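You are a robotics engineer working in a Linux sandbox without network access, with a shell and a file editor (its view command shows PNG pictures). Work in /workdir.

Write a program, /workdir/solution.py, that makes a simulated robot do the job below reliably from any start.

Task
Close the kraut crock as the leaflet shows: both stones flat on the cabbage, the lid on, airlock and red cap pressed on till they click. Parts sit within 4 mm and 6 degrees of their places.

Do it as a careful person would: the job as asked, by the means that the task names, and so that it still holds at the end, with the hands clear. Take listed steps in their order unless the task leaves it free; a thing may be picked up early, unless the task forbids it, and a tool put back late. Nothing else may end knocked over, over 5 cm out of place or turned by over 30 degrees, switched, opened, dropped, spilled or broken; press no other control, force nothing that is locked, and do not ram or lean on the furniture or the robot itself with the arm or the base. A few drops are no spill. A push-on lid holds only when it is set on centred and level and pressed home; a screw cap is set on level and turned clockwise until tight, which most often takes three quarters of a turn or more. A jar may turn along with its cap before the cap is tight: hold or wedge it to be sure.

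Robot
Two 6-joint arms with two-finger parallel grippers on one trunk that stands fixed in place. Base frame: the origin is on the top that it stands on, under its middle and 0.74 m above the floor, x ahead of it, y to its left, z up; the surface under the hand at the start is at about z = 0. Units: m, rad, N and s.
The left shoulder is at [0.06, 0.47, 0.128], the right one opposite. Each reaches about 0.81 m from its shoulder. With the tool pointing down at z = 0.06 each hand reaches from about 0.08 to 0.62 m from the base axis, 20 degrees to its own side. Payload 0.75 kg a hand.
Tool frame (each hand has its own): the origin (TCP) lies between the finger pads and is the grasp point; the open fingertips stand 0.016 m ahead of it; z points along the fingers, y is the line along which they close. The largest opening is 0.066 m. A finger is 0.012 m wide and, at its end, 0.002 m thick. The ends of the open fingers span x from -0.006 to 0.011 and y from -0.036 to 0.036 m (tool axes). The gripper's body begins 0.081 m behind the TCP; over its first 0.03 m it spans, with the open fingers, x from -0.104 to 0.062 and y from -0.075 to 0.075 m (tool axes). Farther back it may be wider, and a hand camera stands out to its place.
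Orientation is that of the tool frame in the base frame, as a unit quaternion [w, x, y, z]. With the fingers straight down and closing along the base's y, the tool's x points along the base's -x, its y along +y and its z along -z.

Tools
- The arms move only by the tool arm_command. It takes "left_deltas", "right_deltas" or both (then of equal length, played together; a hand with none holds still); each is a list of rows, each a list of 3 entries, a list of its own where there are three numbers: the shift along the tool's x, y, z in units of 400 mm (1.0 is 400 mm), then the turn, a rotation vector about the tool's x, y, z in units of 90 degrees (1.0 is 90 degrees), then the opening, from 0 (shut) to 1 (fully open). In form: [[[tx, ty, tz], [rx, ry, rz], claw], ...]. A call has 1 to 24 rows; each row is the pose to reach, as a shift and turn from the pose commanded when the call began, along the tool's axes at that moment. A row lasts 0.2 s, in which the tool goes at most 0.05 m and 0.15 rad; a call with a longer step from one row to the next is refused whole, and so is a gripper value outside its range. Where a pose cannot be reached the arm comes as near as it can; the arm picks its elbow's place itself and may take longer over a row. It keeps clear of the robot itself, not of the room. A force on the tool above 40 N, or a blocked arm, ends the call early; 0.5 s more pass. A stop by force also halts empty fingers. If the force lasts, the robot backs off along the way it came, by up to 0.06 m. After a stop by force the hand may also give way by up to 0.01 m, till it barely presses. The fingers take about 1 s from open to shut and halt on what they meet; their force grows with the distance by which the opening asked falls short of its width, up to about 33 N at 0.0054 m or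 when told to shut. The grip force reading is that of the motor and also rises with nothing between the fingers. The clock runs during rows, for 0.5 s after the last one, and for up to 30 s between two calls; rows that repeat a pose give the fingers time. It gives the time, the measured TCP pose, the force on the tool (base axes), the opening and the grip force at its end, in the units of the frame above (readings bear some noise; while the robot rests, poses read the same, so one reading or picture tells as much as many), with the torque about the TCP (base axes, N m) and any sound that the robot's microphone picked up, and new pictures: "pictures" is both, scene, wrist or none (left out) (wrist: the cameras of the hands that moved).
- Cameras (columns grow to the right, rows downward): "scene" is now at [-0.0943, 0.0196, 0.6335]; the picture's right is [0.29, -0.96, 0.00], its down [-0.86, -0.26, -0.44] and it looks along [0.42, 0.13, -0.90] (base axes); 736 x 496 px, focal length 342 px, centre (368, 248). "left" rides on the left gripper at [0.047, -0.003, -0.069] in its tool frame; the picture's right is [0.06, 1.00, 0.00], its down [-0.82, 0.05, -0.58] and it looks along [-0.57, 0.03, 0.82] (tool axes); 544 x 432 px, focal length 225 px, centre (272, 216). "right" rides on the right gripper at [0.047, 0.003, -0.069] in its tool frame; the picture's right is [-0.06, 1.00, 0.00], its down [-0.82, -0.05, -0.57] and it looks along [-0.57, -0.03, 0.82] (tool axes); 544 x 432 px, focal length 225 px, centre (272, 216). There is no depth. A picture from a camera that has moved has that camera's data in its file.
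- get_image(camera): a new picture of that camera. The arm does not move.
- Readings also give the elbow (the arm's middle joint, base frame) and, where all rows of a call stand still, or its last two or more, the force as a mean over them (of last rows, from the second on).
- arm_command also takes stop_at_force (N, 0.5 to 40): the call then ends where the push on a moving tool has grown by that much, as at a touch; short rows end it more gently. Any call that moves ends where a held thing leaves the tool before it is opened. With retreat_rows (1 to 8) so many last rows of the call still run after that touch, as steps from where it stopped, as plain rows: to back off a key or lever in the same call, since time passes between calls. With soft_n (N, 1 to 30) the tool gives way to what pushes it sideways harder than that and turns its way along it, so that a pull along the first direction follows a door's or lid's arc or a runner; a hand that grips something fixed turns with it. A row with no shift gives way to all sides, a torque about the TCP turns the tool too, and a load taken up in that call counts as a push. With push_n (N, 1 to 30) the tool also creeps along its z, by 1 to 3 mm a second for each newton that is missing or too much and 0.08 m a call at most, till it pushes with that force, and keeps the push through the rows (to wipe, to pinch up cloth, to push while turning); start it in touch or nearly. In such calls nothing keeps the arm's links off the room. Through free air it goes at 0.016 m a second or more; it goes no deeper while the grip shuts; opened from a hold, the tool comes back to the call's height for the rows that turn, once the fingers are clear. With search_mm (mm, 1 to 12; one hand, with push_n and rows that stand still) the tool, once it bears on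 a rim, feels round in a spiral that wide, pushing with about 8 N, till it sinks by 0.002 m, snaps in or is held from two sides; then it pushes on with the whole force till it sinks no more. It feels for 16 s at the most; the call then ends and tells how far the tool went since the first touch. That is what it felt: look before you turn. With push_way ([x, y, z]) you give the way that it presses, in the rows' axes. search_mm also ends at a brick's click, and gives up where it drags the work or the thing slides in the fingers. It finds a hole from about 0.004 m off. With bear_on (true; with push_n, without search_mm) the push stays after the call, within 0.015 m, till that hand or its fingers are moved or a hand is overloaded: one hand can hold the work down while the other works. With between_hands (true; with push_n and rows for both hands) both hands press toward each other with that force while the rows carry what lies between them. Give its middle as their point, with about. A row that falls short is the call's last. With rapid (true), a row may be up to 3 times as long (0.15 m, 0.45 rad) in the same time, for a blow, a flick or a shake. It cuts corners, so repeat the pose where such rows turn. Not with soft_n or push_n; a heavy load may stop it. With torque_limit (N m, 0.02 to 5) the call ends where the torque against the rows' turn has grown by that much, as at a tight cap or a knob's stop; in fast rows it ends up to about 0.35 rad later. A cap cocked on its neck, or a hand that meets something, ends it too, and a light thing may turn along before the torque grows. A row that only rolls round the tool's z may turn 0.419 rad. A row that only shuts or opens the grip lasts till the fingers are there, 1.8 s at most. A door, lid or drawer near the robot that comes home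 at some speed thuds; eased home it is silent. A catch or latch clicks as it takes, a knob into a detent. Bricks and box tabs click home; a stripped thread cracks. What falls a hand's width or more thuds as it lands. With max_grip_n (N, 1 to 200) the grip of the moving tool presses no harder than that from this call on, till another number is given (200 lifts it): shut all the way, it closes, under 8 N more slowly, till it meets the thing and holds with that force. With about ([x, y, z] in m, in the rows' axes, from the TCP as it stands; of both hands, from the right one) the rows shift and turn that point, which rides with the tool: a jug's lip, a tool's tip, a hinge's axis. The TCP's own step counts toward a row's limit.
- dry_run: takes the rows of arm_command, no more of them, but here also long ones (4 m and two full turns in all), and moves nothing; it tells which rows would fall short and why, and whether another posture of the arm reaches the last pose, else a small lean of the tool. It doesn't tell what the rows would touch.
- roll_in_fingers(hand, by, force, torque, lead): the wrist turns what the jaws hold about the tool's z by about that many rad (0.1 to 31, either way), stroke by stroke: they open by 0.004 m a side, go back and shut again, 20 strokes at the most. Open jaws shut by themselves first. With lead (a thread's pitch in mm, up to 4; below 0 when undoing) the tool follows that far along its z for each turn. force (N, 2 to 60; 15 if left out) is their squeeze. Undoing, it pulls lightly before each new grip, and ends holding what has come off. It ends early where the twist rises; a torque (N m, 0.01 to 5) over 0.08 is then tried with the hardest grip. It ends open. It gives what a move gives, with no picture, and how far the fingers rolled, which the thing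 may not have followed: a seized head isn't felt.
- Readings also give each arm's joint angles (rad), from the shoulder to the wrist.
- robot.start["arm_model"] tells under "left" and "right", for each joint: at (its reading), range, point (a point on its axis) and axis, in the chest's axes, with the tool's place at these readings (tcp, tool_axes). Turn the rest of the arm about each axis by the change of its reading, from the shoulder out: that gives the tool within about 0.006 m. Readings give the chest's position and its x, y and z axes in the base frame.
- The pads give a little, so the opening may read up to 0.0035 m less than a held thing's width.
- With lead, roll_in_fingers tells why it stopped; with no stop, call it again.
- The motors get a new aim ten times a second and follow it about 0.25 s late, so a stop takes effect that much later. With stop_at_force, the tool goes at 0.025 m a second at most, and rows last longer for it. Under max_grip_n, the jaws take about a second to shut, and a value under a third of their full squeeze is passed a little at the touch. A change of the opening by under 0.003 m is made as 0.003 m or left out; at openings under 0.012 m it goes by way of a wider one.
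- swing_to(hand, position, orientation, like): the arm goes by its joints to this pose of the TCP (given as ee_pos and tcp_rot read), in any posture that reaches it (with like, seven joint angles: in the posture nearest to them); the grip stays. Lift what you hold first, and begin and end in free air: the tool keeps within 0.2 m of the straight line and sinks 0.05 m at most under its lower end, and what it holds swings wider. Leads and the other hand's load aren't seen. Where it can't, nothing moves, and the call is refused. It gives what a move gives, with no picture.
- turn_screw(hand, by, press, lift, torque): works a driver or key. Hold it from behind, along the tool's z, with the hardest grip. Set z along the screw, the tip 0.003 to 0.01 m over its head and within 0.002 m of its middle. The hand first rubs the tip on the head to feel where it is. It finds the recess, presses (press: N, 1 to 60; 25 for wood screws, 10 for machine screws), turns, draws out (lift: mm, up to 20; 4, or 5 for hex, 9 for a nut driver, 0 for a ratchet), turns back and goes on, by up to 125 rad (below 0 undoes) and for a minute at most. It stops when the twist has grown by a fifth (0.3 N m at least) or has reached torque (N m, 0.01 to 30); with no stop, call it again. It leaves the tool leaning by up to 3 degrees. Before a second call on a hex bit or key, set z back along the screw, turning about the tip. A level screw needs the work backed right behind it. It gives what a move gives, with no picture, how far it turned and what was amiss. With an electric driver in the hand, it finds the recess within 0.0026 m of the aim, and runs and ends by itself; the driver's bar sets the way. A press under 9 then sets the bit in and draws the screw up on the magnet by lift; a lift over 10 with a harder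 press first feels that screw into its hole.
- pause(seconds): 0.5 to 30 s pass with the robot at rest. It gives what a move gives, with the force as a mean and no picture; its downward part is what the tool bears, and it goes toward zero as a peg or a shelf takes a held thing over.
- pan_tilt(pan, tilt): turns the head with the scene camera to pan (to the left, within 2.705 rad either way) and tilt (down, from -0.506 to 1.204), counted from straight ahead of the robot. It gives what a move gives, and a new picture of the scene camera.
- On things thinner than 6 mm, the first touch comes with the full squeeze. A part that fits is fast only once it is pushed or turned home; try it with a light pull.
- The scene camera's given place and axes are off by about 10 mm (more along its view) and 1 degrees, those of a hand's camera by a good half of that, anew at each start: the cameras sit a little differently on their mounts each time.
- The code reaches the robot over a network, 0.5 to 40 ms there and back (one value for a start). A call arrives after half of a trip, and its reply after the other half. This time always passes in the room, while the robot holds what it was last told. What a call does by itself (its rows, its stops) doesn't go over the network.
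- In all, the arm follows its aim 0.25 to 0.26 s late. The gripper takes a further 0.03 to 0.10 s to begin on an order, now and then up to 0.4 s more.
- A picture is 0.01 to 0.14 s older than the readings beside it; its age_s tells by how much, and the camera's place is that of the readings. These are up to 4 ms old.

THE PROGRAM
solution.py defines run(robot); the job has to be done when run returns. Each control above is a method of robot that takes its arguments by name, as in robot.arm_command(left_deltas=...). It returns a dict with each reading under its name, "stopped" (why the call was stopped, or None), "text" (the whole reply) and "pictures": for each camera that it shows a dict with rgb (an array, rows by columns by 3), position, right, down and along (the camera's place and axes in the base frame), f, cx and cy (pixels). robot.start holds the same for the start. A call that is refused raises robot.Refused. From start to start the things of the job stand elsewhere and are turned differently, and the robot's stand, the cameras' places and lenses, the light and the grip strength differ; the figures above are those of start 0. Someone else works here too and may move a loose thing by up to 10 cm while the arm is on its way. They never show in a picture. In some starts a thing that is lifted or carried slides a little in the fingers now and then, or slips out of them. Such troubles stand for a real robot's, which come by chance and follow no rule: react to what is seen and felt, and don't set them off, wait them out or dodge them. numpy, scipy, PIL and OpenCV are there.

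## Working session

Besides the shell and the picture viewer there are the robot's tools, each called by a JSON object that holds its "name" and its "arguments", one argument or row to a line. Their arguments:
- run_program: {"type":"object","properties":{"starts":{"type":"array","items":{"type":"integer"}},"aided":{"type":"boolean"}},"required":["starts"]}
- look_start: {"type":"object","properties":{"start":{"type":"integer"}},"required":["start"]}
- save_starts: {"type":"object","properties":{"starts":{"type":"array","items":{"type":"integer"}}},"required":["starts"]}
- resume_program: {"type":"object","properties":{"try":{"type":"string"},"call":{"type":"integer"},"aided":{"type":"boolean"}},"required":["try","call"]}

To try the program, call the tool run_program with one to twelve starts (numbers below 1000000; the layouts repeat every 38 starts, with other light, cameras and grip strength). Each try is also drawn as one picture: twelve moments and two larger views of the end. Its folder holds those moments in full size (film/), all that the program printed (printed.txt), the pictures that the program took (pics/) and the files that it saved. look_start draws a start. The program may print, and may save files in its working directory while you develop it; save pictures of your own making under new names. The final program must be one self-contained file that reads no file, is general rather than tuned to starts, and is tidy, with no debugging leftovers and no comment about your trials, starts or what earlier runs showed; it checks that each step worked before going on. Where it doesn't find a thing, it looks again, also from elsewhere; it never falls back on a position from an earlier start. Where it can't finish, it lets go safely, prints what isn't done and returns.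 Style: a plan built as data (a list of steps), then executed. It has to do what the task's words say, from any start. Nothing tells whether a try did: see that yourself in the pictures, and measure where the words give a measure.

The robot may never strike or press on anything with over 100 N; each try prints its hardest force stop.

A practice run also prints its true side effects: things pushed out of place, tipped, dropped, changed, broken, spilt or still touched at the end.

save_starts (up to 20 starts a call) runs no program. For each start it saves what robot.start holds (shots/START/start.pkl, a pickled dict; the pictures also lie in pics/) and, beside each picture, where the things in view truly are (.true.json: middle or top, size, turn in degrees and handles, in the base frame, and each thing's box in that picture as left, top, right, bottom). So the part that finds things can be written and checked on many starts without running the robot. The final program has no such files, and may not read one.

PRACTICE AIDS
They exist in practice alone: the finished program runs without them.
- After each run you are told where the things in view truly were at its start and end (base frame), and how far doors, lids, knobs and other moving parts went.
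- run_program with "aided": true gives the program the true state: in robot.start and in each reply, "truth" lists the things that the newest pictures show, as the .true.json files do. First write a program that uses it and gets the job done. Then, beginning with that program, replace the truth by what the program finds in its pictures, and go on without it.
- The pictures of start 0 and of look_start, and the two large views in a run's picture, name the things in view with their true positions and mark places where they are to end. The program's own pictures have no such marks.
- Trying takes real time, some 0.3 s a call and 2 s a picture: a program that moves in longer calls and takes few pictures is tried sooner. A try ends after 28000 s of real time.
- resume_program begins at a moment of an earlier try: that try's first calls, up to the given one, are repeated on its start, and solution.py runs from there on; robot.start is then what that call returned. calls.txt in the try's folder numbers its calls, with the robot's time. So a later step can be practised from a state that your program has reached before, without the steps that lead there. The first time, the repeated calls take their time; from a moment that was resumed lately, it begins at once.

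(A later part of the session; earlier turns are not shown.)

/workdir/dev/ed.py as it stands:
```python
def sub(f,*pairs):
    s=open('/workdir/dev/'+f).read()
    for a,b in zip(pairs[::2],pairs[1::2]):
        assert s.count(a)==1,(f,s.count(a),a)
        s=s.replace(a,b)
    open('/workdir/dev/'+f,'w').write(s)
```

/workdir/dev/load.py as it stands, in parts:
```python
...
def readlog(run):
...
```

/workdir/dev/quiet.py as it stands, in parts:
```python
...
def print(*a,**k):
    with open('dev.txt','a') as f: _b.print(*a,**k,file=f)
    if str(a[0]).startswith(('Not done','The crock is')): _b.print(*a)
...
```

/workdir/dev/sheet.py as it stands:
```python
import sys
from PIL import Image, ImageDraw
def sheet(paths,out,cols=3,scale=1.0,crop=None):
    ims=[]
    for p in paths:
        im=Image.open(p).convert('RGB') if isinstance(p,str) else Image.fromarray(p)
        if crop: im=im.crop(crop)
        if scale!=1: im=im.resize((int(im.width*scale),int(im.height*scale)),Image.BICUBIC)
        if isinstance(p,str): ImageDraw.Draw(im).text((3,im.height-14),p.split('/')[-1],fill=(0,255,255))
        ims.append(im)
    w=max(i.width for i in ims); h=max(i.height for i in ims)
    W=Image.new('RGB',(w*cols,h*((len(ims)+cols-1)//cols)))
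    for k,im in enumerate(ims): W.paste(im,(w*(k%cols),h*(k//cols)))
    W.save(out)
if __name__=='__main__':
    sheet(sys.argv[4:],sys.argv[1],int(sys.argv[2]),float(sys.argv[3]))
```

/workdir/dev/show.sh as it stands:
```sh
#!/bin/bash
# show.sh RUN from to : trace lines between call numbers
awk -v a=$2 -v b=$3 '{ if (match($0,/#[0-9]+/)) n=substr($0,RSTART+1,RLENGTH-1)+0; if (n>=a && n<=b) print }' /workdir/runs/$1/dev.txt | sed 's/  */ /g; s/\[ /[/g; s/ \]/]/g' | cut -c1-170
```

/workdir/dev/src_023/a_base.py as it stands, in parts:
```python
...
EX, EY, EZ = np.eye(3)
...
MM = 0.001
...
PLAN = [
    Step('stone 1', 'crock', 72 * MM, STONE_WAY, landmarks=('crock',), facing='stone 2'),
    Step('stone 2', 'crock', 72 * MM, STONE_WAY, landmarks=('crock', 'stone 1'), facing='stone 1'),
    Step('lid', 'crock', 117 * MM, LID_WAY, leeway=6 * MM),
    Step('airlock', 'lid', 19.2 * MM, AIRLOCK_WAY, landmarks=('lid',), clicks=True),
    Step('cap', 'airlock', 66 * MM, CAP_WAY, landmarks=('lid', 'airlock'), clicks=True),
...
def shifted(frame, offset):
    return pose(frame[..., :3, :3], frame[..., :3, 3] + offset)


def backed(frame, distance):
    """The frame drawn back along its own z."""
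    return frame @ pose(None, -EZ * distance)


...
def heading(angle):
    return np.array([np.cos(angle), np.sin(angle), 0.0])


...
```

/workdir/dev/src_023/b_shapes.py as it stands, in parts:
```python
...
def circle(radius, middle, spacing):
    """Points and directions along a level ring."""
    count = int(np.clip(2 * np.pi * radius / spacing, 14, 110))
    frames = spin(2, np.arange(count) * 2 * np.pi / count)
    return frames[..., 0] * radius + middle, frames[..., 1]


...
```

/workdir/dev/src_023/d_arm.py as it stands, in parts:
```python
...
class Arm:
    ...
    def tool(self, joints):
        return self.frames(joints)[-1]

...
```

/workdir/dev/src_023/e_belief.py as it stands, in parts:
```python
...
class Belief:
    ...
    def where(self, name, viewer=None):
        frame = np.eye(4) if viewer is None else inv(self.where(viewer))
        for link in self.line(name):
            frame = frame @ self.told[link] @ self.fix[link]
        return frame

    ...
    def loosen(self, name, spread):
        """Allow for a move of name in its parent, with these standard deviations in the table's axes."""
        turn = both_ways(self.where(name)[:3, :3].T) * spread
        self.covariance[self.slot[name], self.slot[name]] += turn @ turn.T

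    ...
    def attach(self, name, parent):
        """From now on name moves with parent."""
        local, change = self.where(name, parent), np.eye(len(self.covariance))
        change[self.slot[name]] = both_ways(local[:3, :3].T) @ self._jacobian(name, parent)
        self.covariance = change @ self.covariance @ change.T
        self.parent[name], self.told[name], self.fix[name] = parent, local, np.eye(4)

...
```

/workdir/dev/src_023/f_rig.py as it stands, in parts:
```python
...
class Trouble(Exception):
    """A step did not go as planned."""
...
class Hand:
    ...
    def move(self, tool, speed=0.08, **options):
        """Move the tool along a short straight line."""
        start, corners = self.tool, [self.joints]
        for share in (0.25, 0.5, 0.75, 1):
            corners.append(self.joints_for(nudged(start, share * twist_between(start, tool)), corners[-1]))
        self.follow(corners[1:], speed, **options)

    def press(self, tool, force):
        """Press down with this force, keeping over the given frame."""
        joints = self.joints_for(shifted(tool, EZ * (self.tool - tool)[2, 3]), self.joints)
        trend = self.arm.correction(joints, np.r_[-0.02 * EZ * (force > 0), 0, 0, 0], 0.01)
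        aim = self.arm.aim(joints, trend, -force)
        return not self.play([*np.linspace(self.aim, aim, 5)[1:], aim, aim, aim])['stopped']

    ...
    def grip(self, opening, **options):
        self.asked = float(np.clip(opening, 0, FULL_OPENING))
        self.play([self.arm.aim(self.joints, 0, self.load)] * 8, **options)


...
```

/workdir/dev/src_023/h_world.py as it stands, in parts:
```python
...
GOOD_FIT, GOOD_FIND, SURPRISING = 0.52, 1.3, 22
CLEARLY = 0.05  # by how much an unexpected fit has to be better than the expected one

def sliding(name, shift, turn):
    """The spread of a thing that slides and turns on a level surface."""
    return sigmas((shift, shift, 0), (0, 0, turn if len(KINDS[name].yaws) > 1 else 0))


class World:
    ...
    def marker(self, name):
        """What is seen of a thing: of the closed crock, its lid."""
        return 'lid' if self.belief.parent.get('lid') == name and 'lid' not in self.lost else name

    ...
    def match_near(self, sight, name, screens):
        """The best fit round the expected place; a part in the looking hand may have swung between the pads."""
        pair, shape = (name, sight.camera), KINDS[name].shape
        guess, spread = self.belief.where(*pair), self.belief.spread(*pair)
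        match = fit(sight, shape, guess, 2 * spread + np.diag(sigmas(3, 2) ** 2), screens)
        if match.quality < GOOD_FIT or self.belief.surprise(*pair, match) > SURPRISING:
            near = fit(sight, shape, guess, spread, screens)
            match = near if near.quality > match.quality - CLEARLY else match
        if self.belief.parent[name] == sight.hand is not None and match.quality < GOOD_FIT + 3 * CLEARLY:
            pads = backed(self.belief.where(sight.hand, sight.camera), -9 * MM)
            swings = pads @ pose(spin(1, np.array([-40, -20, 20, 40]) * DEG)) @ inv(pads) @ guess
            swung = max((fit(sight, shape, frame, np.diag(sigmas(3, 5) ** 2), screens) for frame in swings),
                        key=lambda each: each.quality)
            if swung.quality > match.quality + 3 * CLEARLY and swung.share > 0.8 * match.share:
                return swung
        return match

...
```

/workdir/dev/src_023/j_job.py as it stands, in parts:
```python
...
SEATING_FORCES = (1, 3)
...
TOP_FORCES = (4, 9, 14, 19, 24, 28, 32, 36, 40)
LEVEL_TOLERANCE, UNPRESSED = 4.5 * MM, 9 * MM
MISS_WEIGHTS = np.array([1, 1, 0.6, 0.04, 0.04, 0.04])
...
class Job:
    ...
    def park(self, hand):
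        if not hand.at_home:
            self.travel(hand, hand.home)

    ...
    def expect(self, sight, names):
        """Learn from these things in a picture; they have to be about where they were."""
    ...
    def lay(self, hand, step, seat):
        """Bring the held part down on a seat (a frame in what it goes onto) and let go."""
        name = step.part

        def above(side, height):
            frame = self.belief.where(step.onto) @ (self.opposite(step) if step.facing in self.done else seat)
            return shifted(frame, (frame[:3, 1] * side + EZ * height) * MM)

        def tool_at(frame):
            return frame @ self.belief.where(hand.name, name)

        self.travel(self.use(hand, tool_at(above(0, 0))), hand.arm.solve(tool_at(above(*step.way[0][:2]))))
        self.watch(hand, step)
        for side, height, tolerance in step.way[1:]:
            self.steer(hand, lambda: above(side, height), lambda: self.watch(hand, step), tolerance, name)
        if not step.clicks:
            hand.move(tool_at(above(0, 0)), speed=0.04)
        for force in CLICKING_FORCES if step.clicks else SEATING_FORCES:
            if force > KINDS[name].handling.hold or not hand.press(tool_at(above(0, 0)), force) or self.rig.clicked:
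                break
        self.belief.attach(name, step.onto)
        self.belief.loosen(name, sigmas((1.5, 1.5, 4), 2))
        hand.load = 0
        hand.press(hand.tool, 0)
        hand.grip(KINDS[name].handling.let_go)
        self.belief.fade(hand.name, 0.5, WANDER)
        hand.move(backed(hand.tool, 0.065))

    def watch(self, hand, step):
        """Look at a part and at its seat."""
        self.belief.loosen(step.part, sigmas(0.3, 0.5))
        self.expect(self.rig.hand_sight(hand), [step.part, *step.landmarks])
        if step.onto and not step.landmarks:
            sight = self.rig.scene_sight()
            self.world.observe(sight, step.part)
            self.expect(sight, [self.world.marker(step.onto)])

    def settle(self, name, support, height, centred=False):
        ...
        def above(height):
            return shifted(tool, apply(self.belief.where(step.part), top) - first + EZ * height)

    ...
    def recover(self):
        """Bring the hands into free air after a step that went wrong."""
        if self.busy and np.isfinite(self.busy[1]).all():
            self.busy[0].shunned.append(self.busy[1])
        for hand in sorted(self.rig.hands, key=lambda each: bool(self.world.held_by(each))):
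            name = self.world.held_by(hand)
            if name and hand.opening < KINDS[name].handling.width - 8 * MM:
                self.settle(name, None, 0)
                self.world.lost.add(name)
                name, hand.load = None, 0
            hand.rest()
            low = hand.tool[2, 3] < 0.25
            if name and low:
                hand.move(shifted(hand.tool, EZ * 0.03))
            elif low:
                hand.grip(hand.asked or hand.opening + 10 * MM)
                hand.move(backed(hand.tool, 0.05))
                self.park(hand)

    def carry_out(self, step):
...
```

```bash
cd /workdir/dev; cat > e.py <<'EOF'
from ed import sub
sub('src/a_base.py', "leeway=6 * MM", "leeway=12 * MM")
sub('src/h_world.py',
"CLEARLY = 0.05  # by how much an unexpected fit has to be better than the expected one",
"SHIFT_LEAD, SWING_LEAD = 0.06, 0.15  # by how much an unexpected fit has to be better than the expected one",
"match = near if near.quality > match.quality - CLEARLY else match",
"match = match if (match.quality - near.quality) * match.share > SHIFT_LEAD else near",
"match.quality < GOOD_FIT + 3 * CLEARLY", "match.quality < GOOD_FIT + SWING_LEAD",
"swung.quality > match.quality + 3 * CLEARLY", "swung.quality > match.quality + SWING_LEAD")
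sub('src/j_job.py',
"LEVEL_TOLERANCE, UNPRESSED = 4.5 * MM, 9 * MM", "LEVEL_TOLERANCE, UNPRESSED, PERCHED = 4.5 * MM, 9 * MM, 3.3 * MM",
"""                break
        self.belief.attach(name, step.onto)""", """                break
        if not step.clicks:
            self.feel_round(hand, tool_at(above(0, 0)))
        self.belief.attach(name, step.onto)""",
"""    def watch(self, hand, step):""", '''    def feel_round(self, hand, tool):
        """Slide a part that bears on a rim round in a small circle, until the tool sinks to its height."""
        for offset in (*circle(6 * MM, 0, 1)[0][::2], 0):
            if (hand.tool - tool)[2, 3] < PERCHED or not hand.press(shifted(tool, offset), SEATING_FORCES[0]):
                return

    def watch(self, hand, step):''')
EOF
python e.py; cat > bias.py <<'EOF'

# development only: aim the lid off on purpose
_lay=Job.lay; _once=[]
def _lay2(j,hand,step,seat):
    if step.part=='lid' and step.onto and not _once:
        _once.append(1); a=abs(j.belief.where('crock')[0,3])*1e4; seat=shifted(seat,heading(a)*6.5*MM); print('  BIAS',heading(a)*6.5)
    return _lay(j,hand,step,seat)
Job.lay=_lay2
PLAN[3:]=[]; PLAN[:2]=[]
EOF
./build.sh dbg.py trace.py bias.py quiet.py
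```

```text
(no output)
```

{"name": "run_program", "arguments": {
  "starts": [3004,3014,3015,3016],
  "aided": true
}}

```text
start 3004: the program ran to its end; ended at 84 s after 46 calls; force stops 0; side effects: none; picture: runs/025_start3004/film.png
truly, at the start (base frame, m): kraut crock middle [0.28, 0.017, 0.063], turned 178.0 degrees; weight stone middle [0.374, 0.223, 0.017], turned 75.0 degrees; weight stone middle [0.19, 0.304, 0.017], turned 145.0 degrees; crock lid middle [0.238, -0.224, 0.02], turned -35.0 degrees; airlock middle [0.381, -0.47, 0.016], turned 107.0 degrees; airlock cap middle [0.164, -0.384, 0.007], turned 4.0 degrees; drilled block middle [0.343, -0.383, 0.014], turned -86.0 degrees; kraut crock leaflet middle [0.612, 0.099, 0.133], turned -80.0 degrees
truly, at the end (base frame, m): kraut crock middle [0.28, 0.017, 0.063], turned 178.0 degrees; weight stone middle [0.374, 0.223, 0.017], turned 75.0 degrees; weight stone middle [0.19, 0.304, 0.017], turned 145.0 degrees; crock lid middle [0.279, 0.015, 0.137], turned -110.0 degrees; airlock middle [0.381, -0.47, 0.016], turned 107.0 degrees; airlock cap middle [0.164, -0.384, 0.007], turned 4.0 degrees; drilled block middle [0.343, -0.383, 0.014], turned -86.0 degrees
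The crock is closed.

start 3014: the program ran to its end; ended at 66 s after 44 calls; force stops 0; side effects: none; picture: runs/025_start3014/film.png
truly, at the start (base frame, m): kraut crock middle [0.395, 0.047, 0.063], turned -107.0 degrees; weight stone middle [0.284, 0.278, 0.017], turned -5.0 degrees; weight stone middle [0.371, 0.443, 0.017], turned -138.0 degrees; crock lid middle [0.325, -0.156, 0.02], turned -82.0 degrees; airlock middle [0.297, -0.418, 0.016], turned 169.0 degrees; airlock cap middle [0.173, -0.066, 0.007], turned 15.0 degrees; drilled block middle [0.283, -0.298, 0.014], turned -93.0 degrees; kraut crock leaflet middle [0.633, -0.075, 0.133], turned -103.0 degrees
truly, at the end (base frame, m): kraut crock middle [0.395, 0.047, 0.063], turned -107.0 degrees; weight stone middle [0.284, 0.278, 0.017], turned -5.0 degrees; weight stone middle [0.371, 0.443, 0.017], turned -138.0 degrees; crock lid middle [0.397, 0.047, 0.137], turned -8.0 degrees; airlock middle [0.297, -0.418, 0.016], turned 169.0 degrees; airlock cap middle [0.173, -0.066, 0.007], turned 15.0 degrees; drilled block middle [0.283, -0.298, 0.014], turned -93.0 degrees
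The crock is closed.

start 3015: the program ran to its end; ended at 141 s after 82 calls; force stops 0; side effects: none; picture: runs/025_start3015/film.png
truly, at the start (base frame, m): kraut crock middle [0.204, 0.035, 0.063], turned -172.0 degrees; weight stone middle [0.116, 0.25, 0.017], turned -123.0 degrees; weight stone middle [0.297, 0.468, 0.017], turned 146.0 degrees; crock lid middle [0.404, 0.025, 0.02], turned -91.0 degrees; airlock middle [0.467, -0.351, 0.016], turned -130.0 degrees; airlock cap middle [0.255, -0.107, 0.007], turned 39.0 degrees; kraut crock leaflet middle [0.608, 0.216, 0.133], turned -92.0 degrees; drilled block middle [0.379, -0.292, 0.014], turned -123.0 degrees
truly, at the end (base frame, m): kraut crock middle [0.204, 0.035, 0.063], turned -172.0 degrees; weight stone middle [0.116, 0.25, 0.017], turned -123.0 degrees; weight stone middle [0.297, 0.468, 0.017], turned 146.0 degrees; crock lid middle [0.205, 0.034, 0.137], turned 149.0 degrees; airlock middle [0.467, -0.351, 0.016], turned -130.0 degrees; airlock cap middle [0.255, -0.107, 0.007], turned 39.0 degrees; drilled block middle [0.379, -0.292, 0.014], turned -123.0 degrees
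The crock is closed.

start 3016: the program ran to its end; ended at 88 s after 54 calls; force stops 0; side effects: none; picture: runs/025_start3016/film.png
truly, at the start (base frame, m): kraut crock middle [0.334, -0.109, 0.063], turned -158.0 degrees; weight stone middle [0.15, 0.105, 0.017], turned -56.0 degrees; weight stone middle [0.197, 0.33, 0.017], turned -24.0 degrees; crock lid middle [0.117, -0.274, 0.02], turned 18.0 degrees; airlock middle [0.256, -0.297, 0.016], turned -91.0 degrees; airlock cap middle [0.471, -0.31, 0.007], turned 119.0 degrees; drilled block middle [0.345, -0.418, 0.014], turned -84.0 degrees; kraut crock leaflet middle [0.581, 0.077, 0.133], turned -68.0 degrees
truly, at the end (base frame, m): kraut crock middle [0.334, -0.109, 0.063], turned -158.0 degrees; weight stone middle [0.15, 0.105, 0.017], turned -56.0 degrees; weight stone middle [0.197, 0.33, 0.017], turned -24.0 degrees; crock lid middle [0.333, -0.109, 0.137], turned 117.0 degrees; airlock middle [0.256, -0.297, 0.016], turned -91.0 degrees; airlock cap middle [0.471, -0.31, 0.007], turned 119.0 degrees; drilled block middle [0.345, -0.418, 0.014], turned -84.0 degrees
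The crock is closed.
```

```bash
cd /workdir/dev; for r in 3004 3014 3015 3016; do echo == $r; ./show.sh 025_start$r 0 99 | grep "BIAS\|press\|CHECK\|^lid" | cut -c1-100; done
```

```text
== 3004
lid: the lid is not seen where it should be
 BIAS [2.5 -6. 0.]
 press #39 1 miss [-3.4 2.9 2.6 0.5 -0.2 0.9] F [1.4 5.7 0.] o38.6
 press #40 3 miss [-3.6 3.6 1.6 0.3 -0.3 0.9] F [0.5 3.4 1.7] o38.6
 press #41 0 miss [0.1 0.2 0. -0. -0. 0.] F [1. 0. -1.8] o38.6
CHECK lid [-1.4 -1.5 0.6] tilt 0.4
== 3014
 BIAS [5.9 -2.7 0.]
 press #37 1 miss [-5.2 2.3 -0. -0.4 0.5 0.5] F [-3.1 -3.2 0.9] o39.2
 press #38 3 miss [-5. 2.8 -0.2 0.1 0.2 0.7] F [-1.6 -0.5 6.3] o39.1
 press #39 0 miss [0. -0. 0.1 0.1 0. 0.1] F [-0.5 0. 2.3] o39.1
CHECK lid [0.9 -0.3 1.] tilt 0.2
== 3015
 BIAS [-4.5 4.7 0.]
 press #31 1 miss [0.8 0.2 5. -0.5 -0.1 0.] F [-0.1 0.2 4.1] o39.6
 press #32 3 miss [0.8 0.1 4.9 -0.3 -0.2 0.1] F [0.9 0.6 6.7] o39.6
 press #33 1 miss [-5.2 0.1 4.9 -0. -0. 0.1] F [-1.8 2.2 4.9] o39.6
 press #34 1 miss [-3. -4.6 4.9 -0.1 -0.1 0.1] F [-0.3 -2.9 7.9] o39.6
 press #35 1 miss [2.2 -5.2 4.8 -0.6 -0.4 0.] F [3.2 -9. 7.2] o39.6
 press #36 1 miss [6.3 -1.9 4.8 -0.5 -0.4 0.2] F [1.7 -3.5 6.1] o39.6
 press #37 1 miss [6.3 3.3 4.9 -0.1 -0.4 0.4] F [1.1 3.7 5.7] o39.6
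 press #38 1 miss [2.3 6.4 4.8 0.8 -0.2 0.3] F [-1.7 11.9 8.6] o39.6
 press #39 1 miss [-2.6 5.1 4.8 0.8 0. 0.1] F [-2.4 8.8 8.1] o39.6
 press #40 1 miss [1.4 0.2 4.7 0.5 -0.1 0.1] F [0.1 2. 8.3] o39.6
 press #41 0 miss [-0.1 0.1 0. 0. -0. -0.1] F [0.3 -0.3 -0.4] o39.6
CHECK lid [-4.1 8.1 5.5] tilt 4.8
lid: the lid does not sit right
CHECK lid [-3.2 8. 4.5] tilt 4.4
 press #75 1 miss [0.5 -1. 0.1 -0.2 -0.1 0.1] F [1. -0.7 3.6] o39.6
 press #76 3 miss [0.5 -1. 0.1 -0.2 -0.1 0.1] F [0.4 1.1 5.3] o39.6
 press #77 0 miss [-0. 0. -0. 0. -0. -0.] F [0.1 0.9 1.1] o39.6
CHECK lid [0.7 -0.9 1.] tilt 0.2
== 3016
lid: the right hand was stopped: stopped in row 6 (right hand): the held thing left the tool; the co
 BIAS [-5.8 2.9 0.]
 press #47 1 miss [2.2 -1.4 2.2 0.1 -0.3 -0.1] F [0.8 -1.2 0.6] o38.1
 press #48 3 miss [2.8 -1.7 1.7 -0.1 -0.5 -0.1] F [1.5 -0.3 3.3] o38.1
 press #49 0 miss [0.1 -0.5 -0.1 -0.1 0.1 -0.3] F [0.2 -0.2 -4.] o38.1
CHECK lid [-1.4 1.4 0.3] tilt 0.5
```

```bash
cd /workdir/dev; ./show.sh 025_start3015 22 46 | grep -v "press" | cut -c1-140; python - <<'EOF'
from load import *
L=readlog('025_start3015')
for i in range(29,43):
    r=L[i][2]; print(i,[(t['name'][-5:],t['centre'],t['tilt']) for t in r.get('truth') or [] if t['name'] in('kraut crock','crock lid')])
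EOF
```

```text
 see #22 l lid True q0.89 sh0.66 sur [0 0] [-0. 0. -0. -0.1 0. 0.] true [201 41 150] t0 err [-8.5 -0.3 0.9]
 see #23 s lid True q0.87 sh0.46 sur [1 1] [-0.2 -0.4 -0.4 0.1 -0.5 0.3] true [201 41 150] t0 err [-8.5 -0.1 1.1]
 see #23 s crock True q0.74 sh0.27 sur [17 17] [0.6 0.8 3.6 -0.4 1.8 -1.2] true [204 35 63] t0 err [-7.7 0. -0.5]
 move #24 l [192.2 39. 172.] miss [1.5 -0.2 -0.1 -0.1 -0.1 0.2] F [0.4 -2.7 -4.] o39.6
 see #25 l lid True q0.89 sh0.66 sur [0 0] [-0. -0. 0. -0.1 -0. -0.] true [201 40 149] t1 err [-7.6 -0.5 1.4]
 see #26 s lid True q0.85 sh0.46 sur [0 0] [-0.2 0.1 0.4 0.2 -0.4 0.3] true [201 40 149] t1 err [-7.7 -0.5 1.3]
 see #26 s crock True q0.71 sh0.28 sur [0 0] [-0.2 -0. 1.4 -0.2 -0. 0.] true [204 35 63] t0 err [-7.7 -0. -0.5]
 move #27 l [192.3 38.9 172.] miss [0.4 0.3 -0.4 0. 0.2 0.1] F [1.2 -3.4 -3.6] o39.6
 see #28 l lid True q0.89 sh0.66 sur [0 0] [0. 0. 0. -0. -0. -0.] true [200 40 149] t1 err [-7.8 0. 1.1]
 see #29 s lid True q0.81 sh0.46 sur [0 0] [0. -0.1 0.2 0.2 -0.4 0.3] true [200 40 149] t1 err [-7.8 0.1 1.1]
 see #29 s crock True q0.72 sh0.29 sur [0 0] [-0.3 -0.1 0.9 -0. -0.1 0.1] true [204 35 63] t0 err [-7.6 0. -0.5]
 move #30 l [192.3 39. 158.] miss [0.8 -0.2 4.9 -0.7 -0.2 0.] F [1.1 1. 7.9] o39.6
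 grip #42 60.0 -> 59.7 0.1
 move #43 l [190. 48.9 226.7] miss [0.1 0.6 -2.8 0.5 0.1 0.1] F [0.7 -1. -1.4] o59.7
 see #44 l lid True q0.82 sh0.89 sur [7 7] [0.4 -1.8 -2.9 4.4 0.2 0.1] true [201 42 141] t5 err [-7.4 -1. 0.7]
 see #45 s lid True q0.77 sh0.63 sur [2 2] [-1. 0.3 -1.6 -0.8 -0.4 0.3] true [201 42 141] t5 err [-8. -0.3 0.8]
 see #45 s lid True q0.76 sh0.63 sur [1 1] [-0. -0. -1.4 -0.5 -0.1 0.1] true [201 42 141] t5 err [-8. -0.3 0.9]
CHECK lid [-4.1 8.1 5.5] tilt 4.8
lid: the lid does not sit right
29 [('crock', [0.204, 0.035, 0.063], 0), ('k lid', [0.2, 0.04, 0.149], 1)]
30 [('crock', [0.204, 0.035, 0.063], 0), ('k lid', [0.201, 0.04, 0.141], 4)]
31 [('crock', [0.204, 0.035, 0.063], 0), ('k lid', [0.201, 0.041, 0.141], 4)]
32 [('crock', [0.204, 0.035, 0.063], 0), ('k lid', [0.201, 0.041, 0.141], 4)]
33 [('crock', [0.204, 0.035, 0.063], 0), ('k lid', [0.201, 0.041, 0.141], 4)]
34 [('crock', [0.204, 0.035, 0.063], 0), ('k lid', [0.201, 0.041, 0.141], 4)]
35 [('crock', [0.204, 0.035, 0.063], 0), ('k lid', [0.201, 0.042, 0.141], 4)]
36 [('crock', [0.204, 0.035, 0.063], 0), ('k lid', [0.201, 0.042, 0.141], 5)]
37 [('crock', [0.204, 0.035, 0.063], 0), ('k lid', [0.201, 0.042, 0.141], 5)]
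38 [('crock', [0.204, 0.035, 0.063], 0), ('k lid', [0.201, 0.042, 0.141], 5)]
39 [('crock', [0.204, 0.035, 0.063], 0), ('k lid', [0.201, 0.042, 0.141], 5)]
40 [('crock', [0.204, 0.035, 0.063], 0), ('k lid', [0.201, 0.042, 0.141], 4)]
41 [('crock', [0.204, 0.035, 0.063], 0), ('k lid', [0.201, 0.042, 0.141], 4)]
42 [('crock', [0.204, 0.035, 0.063], 0), ('k lid', [0.201, 0.042, 0.141], 5)]
```

```bash
cd /workdir/dev; cat > e.py <<'EOF'
from ed import sub
sub('src/j_job.py',
"LEVEL_TOLERANCE, UNPRESSED, PERCHED = 4.5 * MM, 9 * MM, 3.3 * MM", "LEVEL_TOLERANCE, TOUCH_TOLERANCE, UNPRESSED = 4.5 * MM, 4 * MM, 9 * MM",
"""        if not step.clicks:
            self.feel_round(hand, tool_at(above(0, 0)))
""", """        if step.onto and not step.clicks and abs((hand.tool - tool_at(above(0, 0)))[2, 3]) > TOUCH_TOLERANCE:
            self.world.lost.add(step.onto)
            self.belief.loosen(step.onto, sliding(step.onto, 5, 0))
            raise Trouble(f'the {name} does not come down on its seat')
""",
'''    def feel_round(self, hand, tool):
        """Slide a part that bears on a rim round in a small circle, until the tool sinks to its height."""
        for offset in (*circle(6 * MM, 0, 1)[0][::2], 0):
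            if (hand.tool - tool)[2, 3] < PERCHED or not hand.press(shifted(tool, offset), SEATING_FORCES[0]):
                return

''', '',
"""            self.expect(sight, [self.world.marker(step.onto)])
""", """            if self.belief.where(step.part, step.onto)[2, 3] > step.height + 0.03:  # any lower, the two rims merge
                self.expect(sight, [step.onto])
""")
EOF
python e.py; cat > bias.py <<'EOF'

# development only: spoil the belief of the crock on purpose
_w=Job.watch; _once=[]
def _w2(j,hand,step):
    _w(j,hand,step)
    if step.part=='lid' and step.onto and not _once:
        _once.append(1); a=abs(j.belief.where('crock')[0,3])*1e4; d=heading(a)*(9 if int(a)%2 else 14); j.belief.told['crock']=shifted(j.belief.told['crock'],d*MM); print('  BIAS',d)
Job.watch=_w2
PLAN[3:]=[]; PLAN[:2]=[]
EOF
./build.sh dbg.py trace.py bias.py quiet.py
```

```text
(no output)
```

{"name": "run_program", "arguments": {
  "starts": [3004,3014,3015],
  "aided": true
}}

```text
start 3004: the program ran to its end; ended at 95 s after 61 calls; force stops 0; side effects: none; picture: runs/026_start3004/film.png
truly, at the start (base frame, m): kraut crock middle [0.28, 0.017, 0.063], turned 178.0 degrees; weight stone middle [0.374, 0.223, 0.017], turned 75.0 degrees; weight stone middle [0.19, 0.304, 0.017], turned 145.0 degrees; crock lid middle [0.238, -0.224, 0.02], turned -35.0 degrees; airlock middle [0.381, -0.47, 0.016], turned 107.0 degrees; airlock cap middle [0.164, -0.384, 0.007], turned 4.0 degrees; drilled block middle [0.343, -0.383, 0.014], turned -86.0 degrees; kraut crock leaflet middle [0.612, 0.099, 0.133], turned -80.0 degrees
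truly, at the end (base frame, m): kraut crock middle [0.28, 0.017, 0.063], turned 178.0 degrees; weight stone middle [0.374, 0.223, 0.017], turned 75.0 degrees; weight stone middle [0.19, 0.304, 0.017], turned 145.0 degrees; crock lid middle [0.281, 0.016, 0.137], turned 65.0 degrees; airlock middle [0.381, -0.47, 0.016], turned 107.0 degrees; airlock cap middle [0.164, -0.384, 0.007], turned 4.0 degrees; drilled block middle [0.343, -0.383, 0.014], turned -86.0 degrees
The crock is closed.

start 3014: the program ran to its end; ended at 107 s after 71 calls; force stops 0; side effects: none; picture: runs/026_start3014/film.png
truly, at the start (base frame, m): kraut crock middle [0.395, 0.047, 0.063], turned -107.0 degrees; weight stone middle [0.284, 0.278, 0.017], turned -5.0 degrees; weight stone middle [0.371, 0.443, 0.017], turned -138.0 degrees; crock lid middle [0.325, -0.156, 0.02], turned -82.0 degrees; airlock middle [0.297, -0.418, 0.016], turned 169.0 degrees; airlock cap middle [0.173, -0.066, 0.007], turned 15.0 degrees; drilled block middle [0.283, -0.298, 0.014], turned -93.0 degrees; kraut crock leaflet middle [0.633, -0.075, 0.133], turned -103.0 degrees
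truly, at the end (base frame, m): kraut crock middle [0.395, 0.047, 0.063], turned -107.0 degrees; weight stone middle [0.284, 0.278, 0.017], turned -5.0 degrees; weight stone middle [0.371, 0.443, 0.017], turned -138.0 degrees; crock lid middle [0.394, 0.047, 0.137], turned -30.0 degrees; airlock middle [0.297, -0.418, 0.016], turned 169.0 degrees; airlock cap middle [0.173, -0.066, 0.007], turned 15.0 degrees; drilled block middle [0.283, -0.298, 0.014], turned -93.0 degrees
The crock is closed.

start 3015: the program ran to its end; ended at 91 s after 56 calls; force stops 0; side effects: none; picture: runs/026_start3015/film.png
truly, at the start (base frame, m): kraut crock middle [0.204, 0.035, 0.063], turned -172.0 degrees; weight stone middle [0.116, 0.25, 0.017], turned -123.0 degrees; weight stone middle [0.297, 0.468, 0.017], turned 146.0 degrees; crock lid middle [0.404, 0.025, 0.02], turned -91.0 degrees; airlock middle [0.467, -0.351, 0.016], turned -130.0 degrees; airlock cap middle [0.255, -0.107, 0.007], turned 39.0 degrees; kraut crock leaflet middle [0.608, 0.216, 0.133], turned -92.0 degrees; drilled block middle [0.379, -0.292, 0.014], turned -123.0 degrees
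truly, at the end (base frame, m): kraut crock middle [0.204, 0.035, 0.063], turned -172.0 degrees; weight stone middle [0.116, 0.25, 0.017], turned -123.0 degrees; weight stone middle [0.297, 0.468, 0.017], turned 146.0 degrees; crock lid middle [0.204, 0.035, 0.137], turned -166.0 degrees; airlock middle [0.467, -0.351, 0.016], turned -130.0 degrees; airlock cap middle [0.255, -0.107, 0.007], turned 39.0 degrees; drilled block middle [0.379, -0.292, 0.014], turned -123.0 degrees
The crock is closed.
```

```bash
cd /workdir/dev; for r in 3004 3014 3015; do echo == $r; ./show.sh 026_start$r 12 199 | grep "BIAS\|press.* 3 miss\|CHECK\|^lid\|crock" | cut -c1-130; done
```

```text
== 3004
 see #21 s crock True q0.74 sh0.50 sur [0 0] [-0.3 0.2 2.2 -0.1 -0.1 0.1] true [280 17 63] t0 err [-11.2 3.4 -0.5]
 BIAS [2.4 -8.7 0.]
 press #33 3 miss [-1.8 -0.6 4.8 -0.3 -0.2 0.7] F [-2.3 -1.3 5.2] o39.4
lid: the lid does not come down on its seat
 find #37 s crock merit 1.12 q0.63 sh0.52 [226. 21. 62.5]
 find #38 l crock merit 0.00 
 find #39 r crock merit 0.00 
 find #42 s crock merit 1.63 q0.72 sh1.00 [271. 18. 62.5]
 see #46 s crock True q0.76 sh0.52 sur [0 0] [-0.4 0.1 2.5 -0. -0.1 0.1] true [280 17 63] t0 err [-9.4 3. -0.5]
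 press #55 3 miss [-0.1 -0.2 0.5 0.1 -0.1 -0.] F [0. 0.4 5.3] o37.8
CHECK lid [-0.5 -0.3 1.1] tilt 0.2
The crock is closed.
== 3014
 see #21 s crock True q0.73 sh0.59 sur [1 1] [0.3 0.5 2.4 -0.6 0.2 -0.1] true [395 47 63] t0 err [-0.1 0.5 -0.5]
 BIAS [-8.8 -1.8 0.]
 press #30 3 miss [1.1 -2.2 3.9 0.1 0.4 -0.7] F [-0.4 -1.5 9.7] o38.3
CHECK lid [-0.7 -2.9 4.9] tilt 5.0
lid: the lid does not sit right
CHECK lid [-1.5 -2.3 5.2] tilt 5.7
 see #59 s crock True q0.70 sh0.54 sur [29 3] [-1.2 -6.7 5.5 -0.8 0.3 -0.1] true [395 47 63] t0 err [-1.3 -0.6 -0.5]
 press #65 3 miss [-0.4 -0.3 0.2 0.1 -0. -0.1] F [1.3 -1. 3.3] o38.8
CHECK lid [-0.6 0.2 0.5] tilt 0.2
The crock is closed.
== 3015
 see #20 s crock True q0.73 sh0.49 sur [1 1] [-0.2 0.3 2.8 -0.2 0. -0.] true [204 35 63] t0 err [-7.6 -0.2 -0.5]
 BIAS [-8.6 -11. 0.]
 press #32 3 miss [0.9 -0.9 8.1 -0.6 -0.2 0.2] F [1.2 0.1 6.3] o39.6
lid: the lid does not come down on its seat
 find #36 s crock merit 0.72 q0.54 sh0.29 [166. 27. 62.5]
 find #37 l crock merit 0.00 
 find #38 r crock merit 0.00 
 find #40 s crock merit 1.65 q0.73 sh1.00 [202. 36. 62.5]
 see #44 s crock True q0.73 sh0.47 sur [1 1] [-0.4 0.1 2.8 -0.1 0. -0.] true [204 35 63] t0 err [-3.6 0.6 -0.5]
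 press #50 3 miss [-0.6 0.3 1.3 -0.1 0.1 0.2] F [-1.4 1.8 4.1] o39.6
CHECK lid [-0.8 0.3 1.8] tilt 0.2
The crock is closed.
```

```bash
cd /workdir/dev; cat > e.py <<'EOF'
from ed import sub
sub('src/j_job.py',
"""            low = hand.tool[2, 3] < 0.25
            if name and low:
                hand.move(shifted(hand.tool, EZ * 0.03))
            elif low:
                hand.grip(hand.asked or hand.opening + 10 * MM)
                hand.move(backed(hand.tool, 0.05))
                self.park(hand)
""", """            if hand.tool[2, 3] > 0.25:
                continue
            if name:
                hand.move(shifted(hand.tool, EZ * 0.03))
            else:
                hand.grip(hand.asked or hand.opening + 10 * MM)
                hand.move(backed(hand.tool, 0.05))
            self.park(hand)
""")
EOF
python e.py; ./build.sh dbg.py trace.py quiet.py
```

```text
(no output)
```

{"name": "run_program", "arguments": {
  "starts": [3017,3018,3019,3020,3021,3022,3023,3024,3025,3026,3027,3028],
  "aided": true
}}

```text
start 3017: the program ran to its end; ended at 351 s after 205 calls; force stops 0; side effects: none; picture: runs/027_start3017/film.png
truly, at the start (base frame, m): kraut crock middle [0.25, -0.065, 0.063], turned -136.0 degrees; weight stone middle [0.194, 0.158, 0.017], turned 108.0 degrees; weight stone middle [0.432, 0.306, 0.017], turned -42.0 degrees; crock lid middle [0.323, -0.299, 0.02], turned -75.0 degrees; airlock middle [0.32, -0.538, 0.016], turned -12.0 degrees; airlock cap middle [0.208, -0.576, 0.007], turned -30.0 degrees; drilled block middle [0.254, -0.455, 0.014], turned -94.0 degrees; kraut crock leaflet middle [0.596, -0.223, 0.133], turned -90.0 degrees
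truly, at the end (base frame, m): kraut crock middle [0.25, -0.065, 0.063], turned -136.0 degrees; weight stone middle [0.216, -0.072, 0.089], turned 106.0 degrees; weight stone middle [0.283, -0.054, 0.089], turned -74.0 degrees; crock lid middle [0.251, -0.066, 0.137], turned 3.0 degrees; airlock middle [0.251, -0.066, 0.174], turned -74.0 degrees; airlock cap middle [0.251, -0.066, 0.209], turned -45.0 degrees; drilled block middle [0.254, -0.455, 0.014], turned -94.0 degrees; kraut crock leaflet middle [0.596, -0.223, 0.133], turned -90.0 degrees
The crock is closed.

start 3018: the program ran to its end; ended at 417 s after 236 calls; force stops 0; side effects: none; picture: runs/027_start3018/film.png
truly, at the start (base frame, m): kraut crock middle [0.29, -0.077, 0.063], turned -82.0 degrees; weight stone middle [0.248, 0.113, 0.017], turned 115.0 degrees; weight stone middle [0.182, 0.33, 0.017], turned -66.0 degrees; crock lid middle [0.304, -0.286, 0.02], turned -82.0 degrees; airlock middle [0.423, -0.411, 0.016], turned 159.0 degrees; airlock cap middle [0.174, -0.377, 0.007], turned -133.0 degrees; kraut crock leaflet middle [0.605, -0.092, 0.133], turned -74.0 degrees; drilled block middle [0.325, -0.437, 0.014], turned -85.0 degrees
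truly, at the end (base frame, m): kraut crock middle [0.29, -0.077, 0.063], turned -82.0 degrees; weight stone middle [0.313, -0.052, 0.089], turned -45.0 degrees; crock lid middle [0.29, -0.079, 0.137], turned -167.0 degrees; airlock middle [0.29, -0.079, 0.174], turned -66.0 degrees; airlock cap middle [0.29, -0.079, 0.209], turned 43.0 degrees; drilled block middle [0.325, -0.437, 0.014], turned -85.0 degrees
The crock is closed.

start 3019: the program ran to its end; ended at 274 s after 160 calls; force stops 0; side effects: none; picture: runs/027_start3019/film.png
truly, at the start (base frame, m): kraut crock middle [0.388, 0.009, 0.063], turned 97.0 degrees; weight stone middle [0.186, 0.087, 0.017], turned -82.0 degrees; weight stone middle [0.079, 0.285, 0.017], turned -30.0 degrees; crock lid middle [0.401, -0.214, 0.02], turned -18.0 degrees; airlock middle [0.349, -0.481, 0.016], turned -28.0 degrees; airlock cap middle [0.188, -0.101, 0.007], turned -57.0 degrees; drilled block middle [0.366, -0.393, 0.014], turned -84.0 degrees; kraut crock leaflet middle [0.622, -0.108, 0.133], turned -80.0 degrees
truly, at the end (base frame, m): kraut crock middle [0.388, 0.009, 0.063], turned 97.0 degrees; crock lid middle [0.388, 0.009, 0.137], turned -122.0 degrees; airlock middle [0.388, 0.009, 0.174], turned -165.0 degrees; airlock cap middle [0.388, 0.009, 0.209], turned -72.0 degrees; drilled block middle [0.366, -0.393, 0.014], turned -84.0 degrees
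The crock is closed.

start 3020: the program ran to its end; ended at 344 s after 214 calls; force stops 0; side effects: none; picture: runs/027_start3020/film.png
truly, at the start (base frame, m): kraut crock middle [0.338, -0.002, 0.063], turned -105.0 degrees; weight stone middle [0.121, 0.049, 0.017], turned 104.0 degrees; weight stone middle [0.218, 0.354, 0.017], turned 67.0 degrees; crock lid middle [0.163, -0.274, 0.02], turned -103.0 degrees; airlock middle [0.474, -0.358, 0.016], turned 92.0 degrees; airlock cap middle [0.338, -0.187, 0.007], turned -140.0 degrees; kraut crock leaflet middle [0.616, 0.087, 0.133], turned -88.0 degrees; drilled block middle [0.324, -0.376, 0.014], turned -86.0 degrees
truly, at the end (base frame, m): kraut crock middle [0.34, -0.002, 0.063], turned -106.0 degrees; weight stone middle [0.314, -0.023, 0.089], turned 132.0 degrees; weight stone middle [0.363, 0.023, 0.089], turned -47.0 degrees; crock lid middle [0.339, -0.003, 0.137], turned 5.0 degrees; airlock middle [0.339, -0.003, 0.174], turned -178.0 degrees; airlock cap middle [0.339, -0.003, 0.209], turned 146.0 degrees; drilled block middle [0.324, -0.376, 0.014], turned -86.0 degrees
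The crock is closed.

start 3021: the program ran to its end; ended at 331 s after 209 calls; force stops 0; side effects: none; picture: runs/027_start3021/film.png
truly, at the start (base frame, m): kraut crock middle [0.277, 0.081, 0.063], turned 156.0 degrees; weight stone middle [0.31, 0.301, 0.017], turned 134.0 degrees; weight stone middle [0.288, 0.559, 0.017], turned 48.0 degrees; crock lid middle [0.214, -0.123, 0.02], turned -95.0 degrees; airlock middle [0.223, -0.366, 0.016], turned 165.0 degrees; airlock cap middle [0.139, -0.324, 0.007], turned -107.0 degrees; drilled block middle [0.302, -0.279, 0.014], turned -92.0 degrees; kraut crock leaflet middle [0.625, -0.017, 0.133], turned -79.0 degrees
truly, at the end (base frame, m): kraut crock middle [0.277, 0.081, 0.063], turned 156.0 degrees; crock lid middle [0.277, 0.079, 0.137], turned 13.0 degrees; airlock middle [0.277, 0.079, 0.174], turned -67.0 degrees; airlock cap middle [0.277, 0.079, 0.209], turned 114.0 degrees; drilled block middle [0.302, -0.279, 0.014], turned -92.0 degrees
The crock is closed.

start 3022: the program ran to its end; ended at 557 s after 323 calls; force stops 0; side effects: none; picture: runs/027_start3022/film.png
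truly, at the start (base frame, m): kraut crock middle [0.297, -0.066, 0.063], turned 41.0 degrees; weight stone middle [0.342, 0.179, 0.017], turned -75.0 degrees; weight stone middle [0.158, 0.269, 0.017], turned -32.0 degrees; crock lid middle [0.293, -0.303, 0.02], turned -93.0 degrees; airlock middle [0.104, -0.183, 0.016], turned 39.0 degrees; airlock cap middle [0.067, -0.342, 0.007], turned 33.0 degrees; kraut crock leaflet middle [0.56, -0.007, 0.133], turned -74.0 degrees; drilled block middle [0.31, -0.458, 0.014], turned -86.0 degrees
truly, at the end (base frame, m): kraut crock middle [0.297, -0.066, 0.063], turned 41.0 degrees; weight stone middle [0.325, -0.042, 0.089], turned -45.0 degrees; weight stone middle [0.274, -0.091, 0.089], turned 135.0 degrees; crock lid middle [0.298, -0.068, 0.137], turned 12.0 degrees; airlock middle [0.298, -0.068, 0.174], turned -60.0 degrees; airlock cap middle [0.067, -0.342, 0.007], turned 33.0 degrees; drilled block middle [0.31, -0.458, 0.014], turned -86.0 degrees
Not done: cap

start 3023: the program ran to its end; ended at 335 s after 207 calls; force stops 0; side effects: none; picture: runs/027_start3023/film.png
truly, at the start (base frame, m): kraut crock middle [0.289, -0.096, 0.063], turned -8.0 degrees; weight stone middle [0.24, 0.077, 0.017], turned -174.0 degrees; weight stone middle [0.187, 0.344, 0.017], turned -137.0 degrees; crock lid middle [0.335, -0.338, 0.02], turned -179.0 degrees; airlock middle [0.021, -0.153, 0.016], turned 119.0 degrees; airlock cap middle [0.387, -0.48, 0.007], turned 160.0 degrees; kraut crock leaflet middle [0.537, -0.141, 0.133], turned -87.0 degrees; drilled block middle [0.256, -0.478, 0.014], turned -88.0 degrees
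truly, at the end (base frame, m): kraut crock middle [0.289, -0.096, 0.063], turned -8.0 degrees; weight stone middle [0.254, -0.094, 0.089], turned 90.0 degrees; crock lid middle [0.29, -0.097, 0.137], turned 60.0 degrees; airlock middle [0.29, -0.097, 0.174], turned -45.0 degrees; airlock cap middle [0.29, -0.097, 0.209], turned 144.0 degrees; drilled block middle [0.256, -0.478, 0.014], turned -88.0 degrees; kraut crock leaflet middle [0.537, -0.141, 0.133], turned -87.0 degrees
The crock is closed.

start 3024: the program ran to its end; ended at 335 s after 208 calls; force stops 0; side effects: none; picture: runs/027_start3024/film.png
truly, at the start (base frame, m): kraut crock middle [0.412, -0.005, 0.063], turned -85.0 degrees; weight stone middle [0.212, 0.078, 0.017], turned 104.0 degrees; weight stone middle [0.341, 0.297, 0.017], turned 25.0 degrees; crock lid middle [0.3, -0.263, 0.02], turned 177.0 degrees; airlock middle [0.08, -0.274, 0.016], turned 110.0 degrees; airlock cap middle [0.17, -0.077, 0.007], turned -175.0 degrees; drilled block middle [0.294, -0.436, 0.014], turned -90.0 degrees; kraut crock leaflet middle [0.622, -0.037, 0.133], turned -89.0 degrees
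truly, at the end (base frame, m): kraut crock middle [0.412, -0.005, 0.063], turned -85.0 degrees; crock lid middle [0.41, -0.005, 0.137], turned -93.0 degrees; airlock middle [0.41, -0.005, 0.174], turned 176.0 degrees; airlock cap middle [0.41, -0.005, 0.209], turned 96.0 degrees; drilled block middle [0.294, -0.436, 0.014], turned -90.0 degrees
The crock is closed.

start 3025: the program ran to its end; ended at 344 s after 206 calls; force stops 0; side effects: none; picture: runs/027_start3025/film.png
truly, at the start (base frame, m): kraut crock middle [0.238, -0.017, 0.063], turned -98.0 degrees; weight stone middle [0.464, 0.07, 0.017], turned -144.0 degrees; weight stone middle [0.185, 0.294, 0.017], turned -140.0 degrees; crock lid middle [0.349, -0.227, 0.02], turned -89.0 degrees; airlock middle [0.179, -0.163, 0.016], turned -45.0 degrees; airlock cap middle [0.424, -0.382, 0.007], turned -88.0 degrees; kraut crock leaflet middle [0.65, -0.047, 0.133], turned -95.0 degrees; drilled block middle [0.259, -0.38, 0.014], turned -97.0 degrees
truly, at the end (base frame, m): kraut crock middle [0.238, -0.017, 0.063], turned -98.0 degrees; weight stone middle [0.204, -0.026, 0.089], turned 105.0 degrees; weight stone middle [0.272, -0.008, 0.089], turned -75.0 degrees; crock lid middle [0.239, -0.018, 0.137], turned 106.0 degrees; airlock middle [0.239, -0.018, 0.174], turned 37.0 degrees; airlock cap middle [0.239, -0.018, 0.209], turned -134.0 degrees; drilled block middle [0.259, -0.38, 0.014], turned -97.0 degrees
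The crock is closed.

start 3026: the program ran to its end; ended at 379 s after 219 calls; force stops 0; side effects: none; picture: runs/027_start3026/film.png
truly, at the start (base frame, m): kraut crock middle [0.251, 0.007, 0.063], turned -1.0 degrees; weight stone middle [0.098, 0.278, 0.017], turned 12.0 degrees; weight stone middle [0.328, 0.365, 0.017], turned 120.0 degrees; crock lid middle [0.432, -0.138, 0.02], turned -12.0 degrees; airlock middle [0.168, -0.363, 0.016], turned 75.0 degrees; airlock cap middle [0.199, -0.185, 0.007], turned 129.0 degrees; drilled block middle [0.282, -0.352, 0.014], turned -109.0 degrees; kraut crock leaflet middle [0.652, -0.018, 0.133], turned -93.0 degrees
truly, at the end (base frame, m): kraut crock middle [0.251, 0.007, 0.063], turned -1.0 degrees; crock lid middle [0.25, 0.007, 0.137], turned -12.0 degrees; airlock middle [0.25, 0.007, 0.174], turned 28.0 degrees; airlock cap middle [0.25, 0.007, 0.209], turned 52.0 degrees; drilled block middle [0.282, -0.352, 0.014], turned -109.0 degrees
The crock is closed.

start 3027: the program ran to its end; ended at 331 s after 198 calls; force stops 0; side effects: none; picture: runs/027_start3027/film.png
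truly, at the start (base frame, m): kraut crock middle [0.187, 0.119, 0.063], turned -86.0 degrees; weight stone middle [0.047, 0.312, 0.017], turned 164.0 degrees; weight stone middle [0.295, 0.359, 0.017], turned 129.0 degrees; crock lid middle [0.217, -0.102, 0.02], turned -93.0 degrees; airlock middle [0.307, -0.248, 0.016], turned -96.0 degrees; airlock cap middle [0.026, -0.26, 0.007], turned -67.0 degrees; drilled block middle [0.236, -0.24, 0.014], turned -96.0 degrees; kraut crock leaflet middle [0.563, 0.119, 0.133], turned -85.0 degrees
truly, at the end (base frame, m): kraut crock middle [0.187, 0.119, 0.063], turned -86.0 degrees; crock lid middle [0.187, 0.118, 0.137], turned 43.0 degrees; airlock middle [0.187, 0.118, 0.174], turned -75.0 degrees; airlock cap middle [0.187, 0.118, 0.209], turned 173.0 degrees; drilled block middle [0.236, -0.24, 0.014], turned -96.0 degrees
The crock is closed.

start 3028: the program ran to its end; ended at 301 s after 187 calls; force stops 0; side effects: none; picture: runs/027_start3028/film.png
truly, at the start (base frame, m): kraut crock middle [0.142, 0.132, 0.063], turned -170.0 degrees; weight stone middle [-0.031, 0.264, 0.017], turned -61.0 degrees; weight stone middle [0.275, 0.337, 0.017], turned 94.0 degrees; crock lid middle [0.263, -0.048, 0.02], turned 5.0 degrees; airlock middle [0.329, -0.284, 0.016], turned -154.0 degrees; airlock cap middle [0.099, -0.267, 0.007], turned 26.0 degrees; kraut crock leaflet middle [0.49, 0.201, 0.133], turned -84.0 degrees; drilled block middle [0.231, -0.221, 0.014], turned -85.0 degrees
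truly, at the end (base frame, m): kraut crock middle [0.142, 0.132, 0.063], turned -170.0 degrees; crock lid middle [0.142, 0.131, 0.137], turned -9.0 degrees; airlock middle [0.142, 0.131, 0.174], turned -69.0 degrees; airlock cap middle [0.142, 0.131, 0.209], turned 131.0 degrees; drilled block middle [0.231, -0.221, 0.014], turned -85.0 degrees; kraut crock leaflet middle [0.49, 0.201, 0.133], turned -84.0 degrees
The crock is closed.
```

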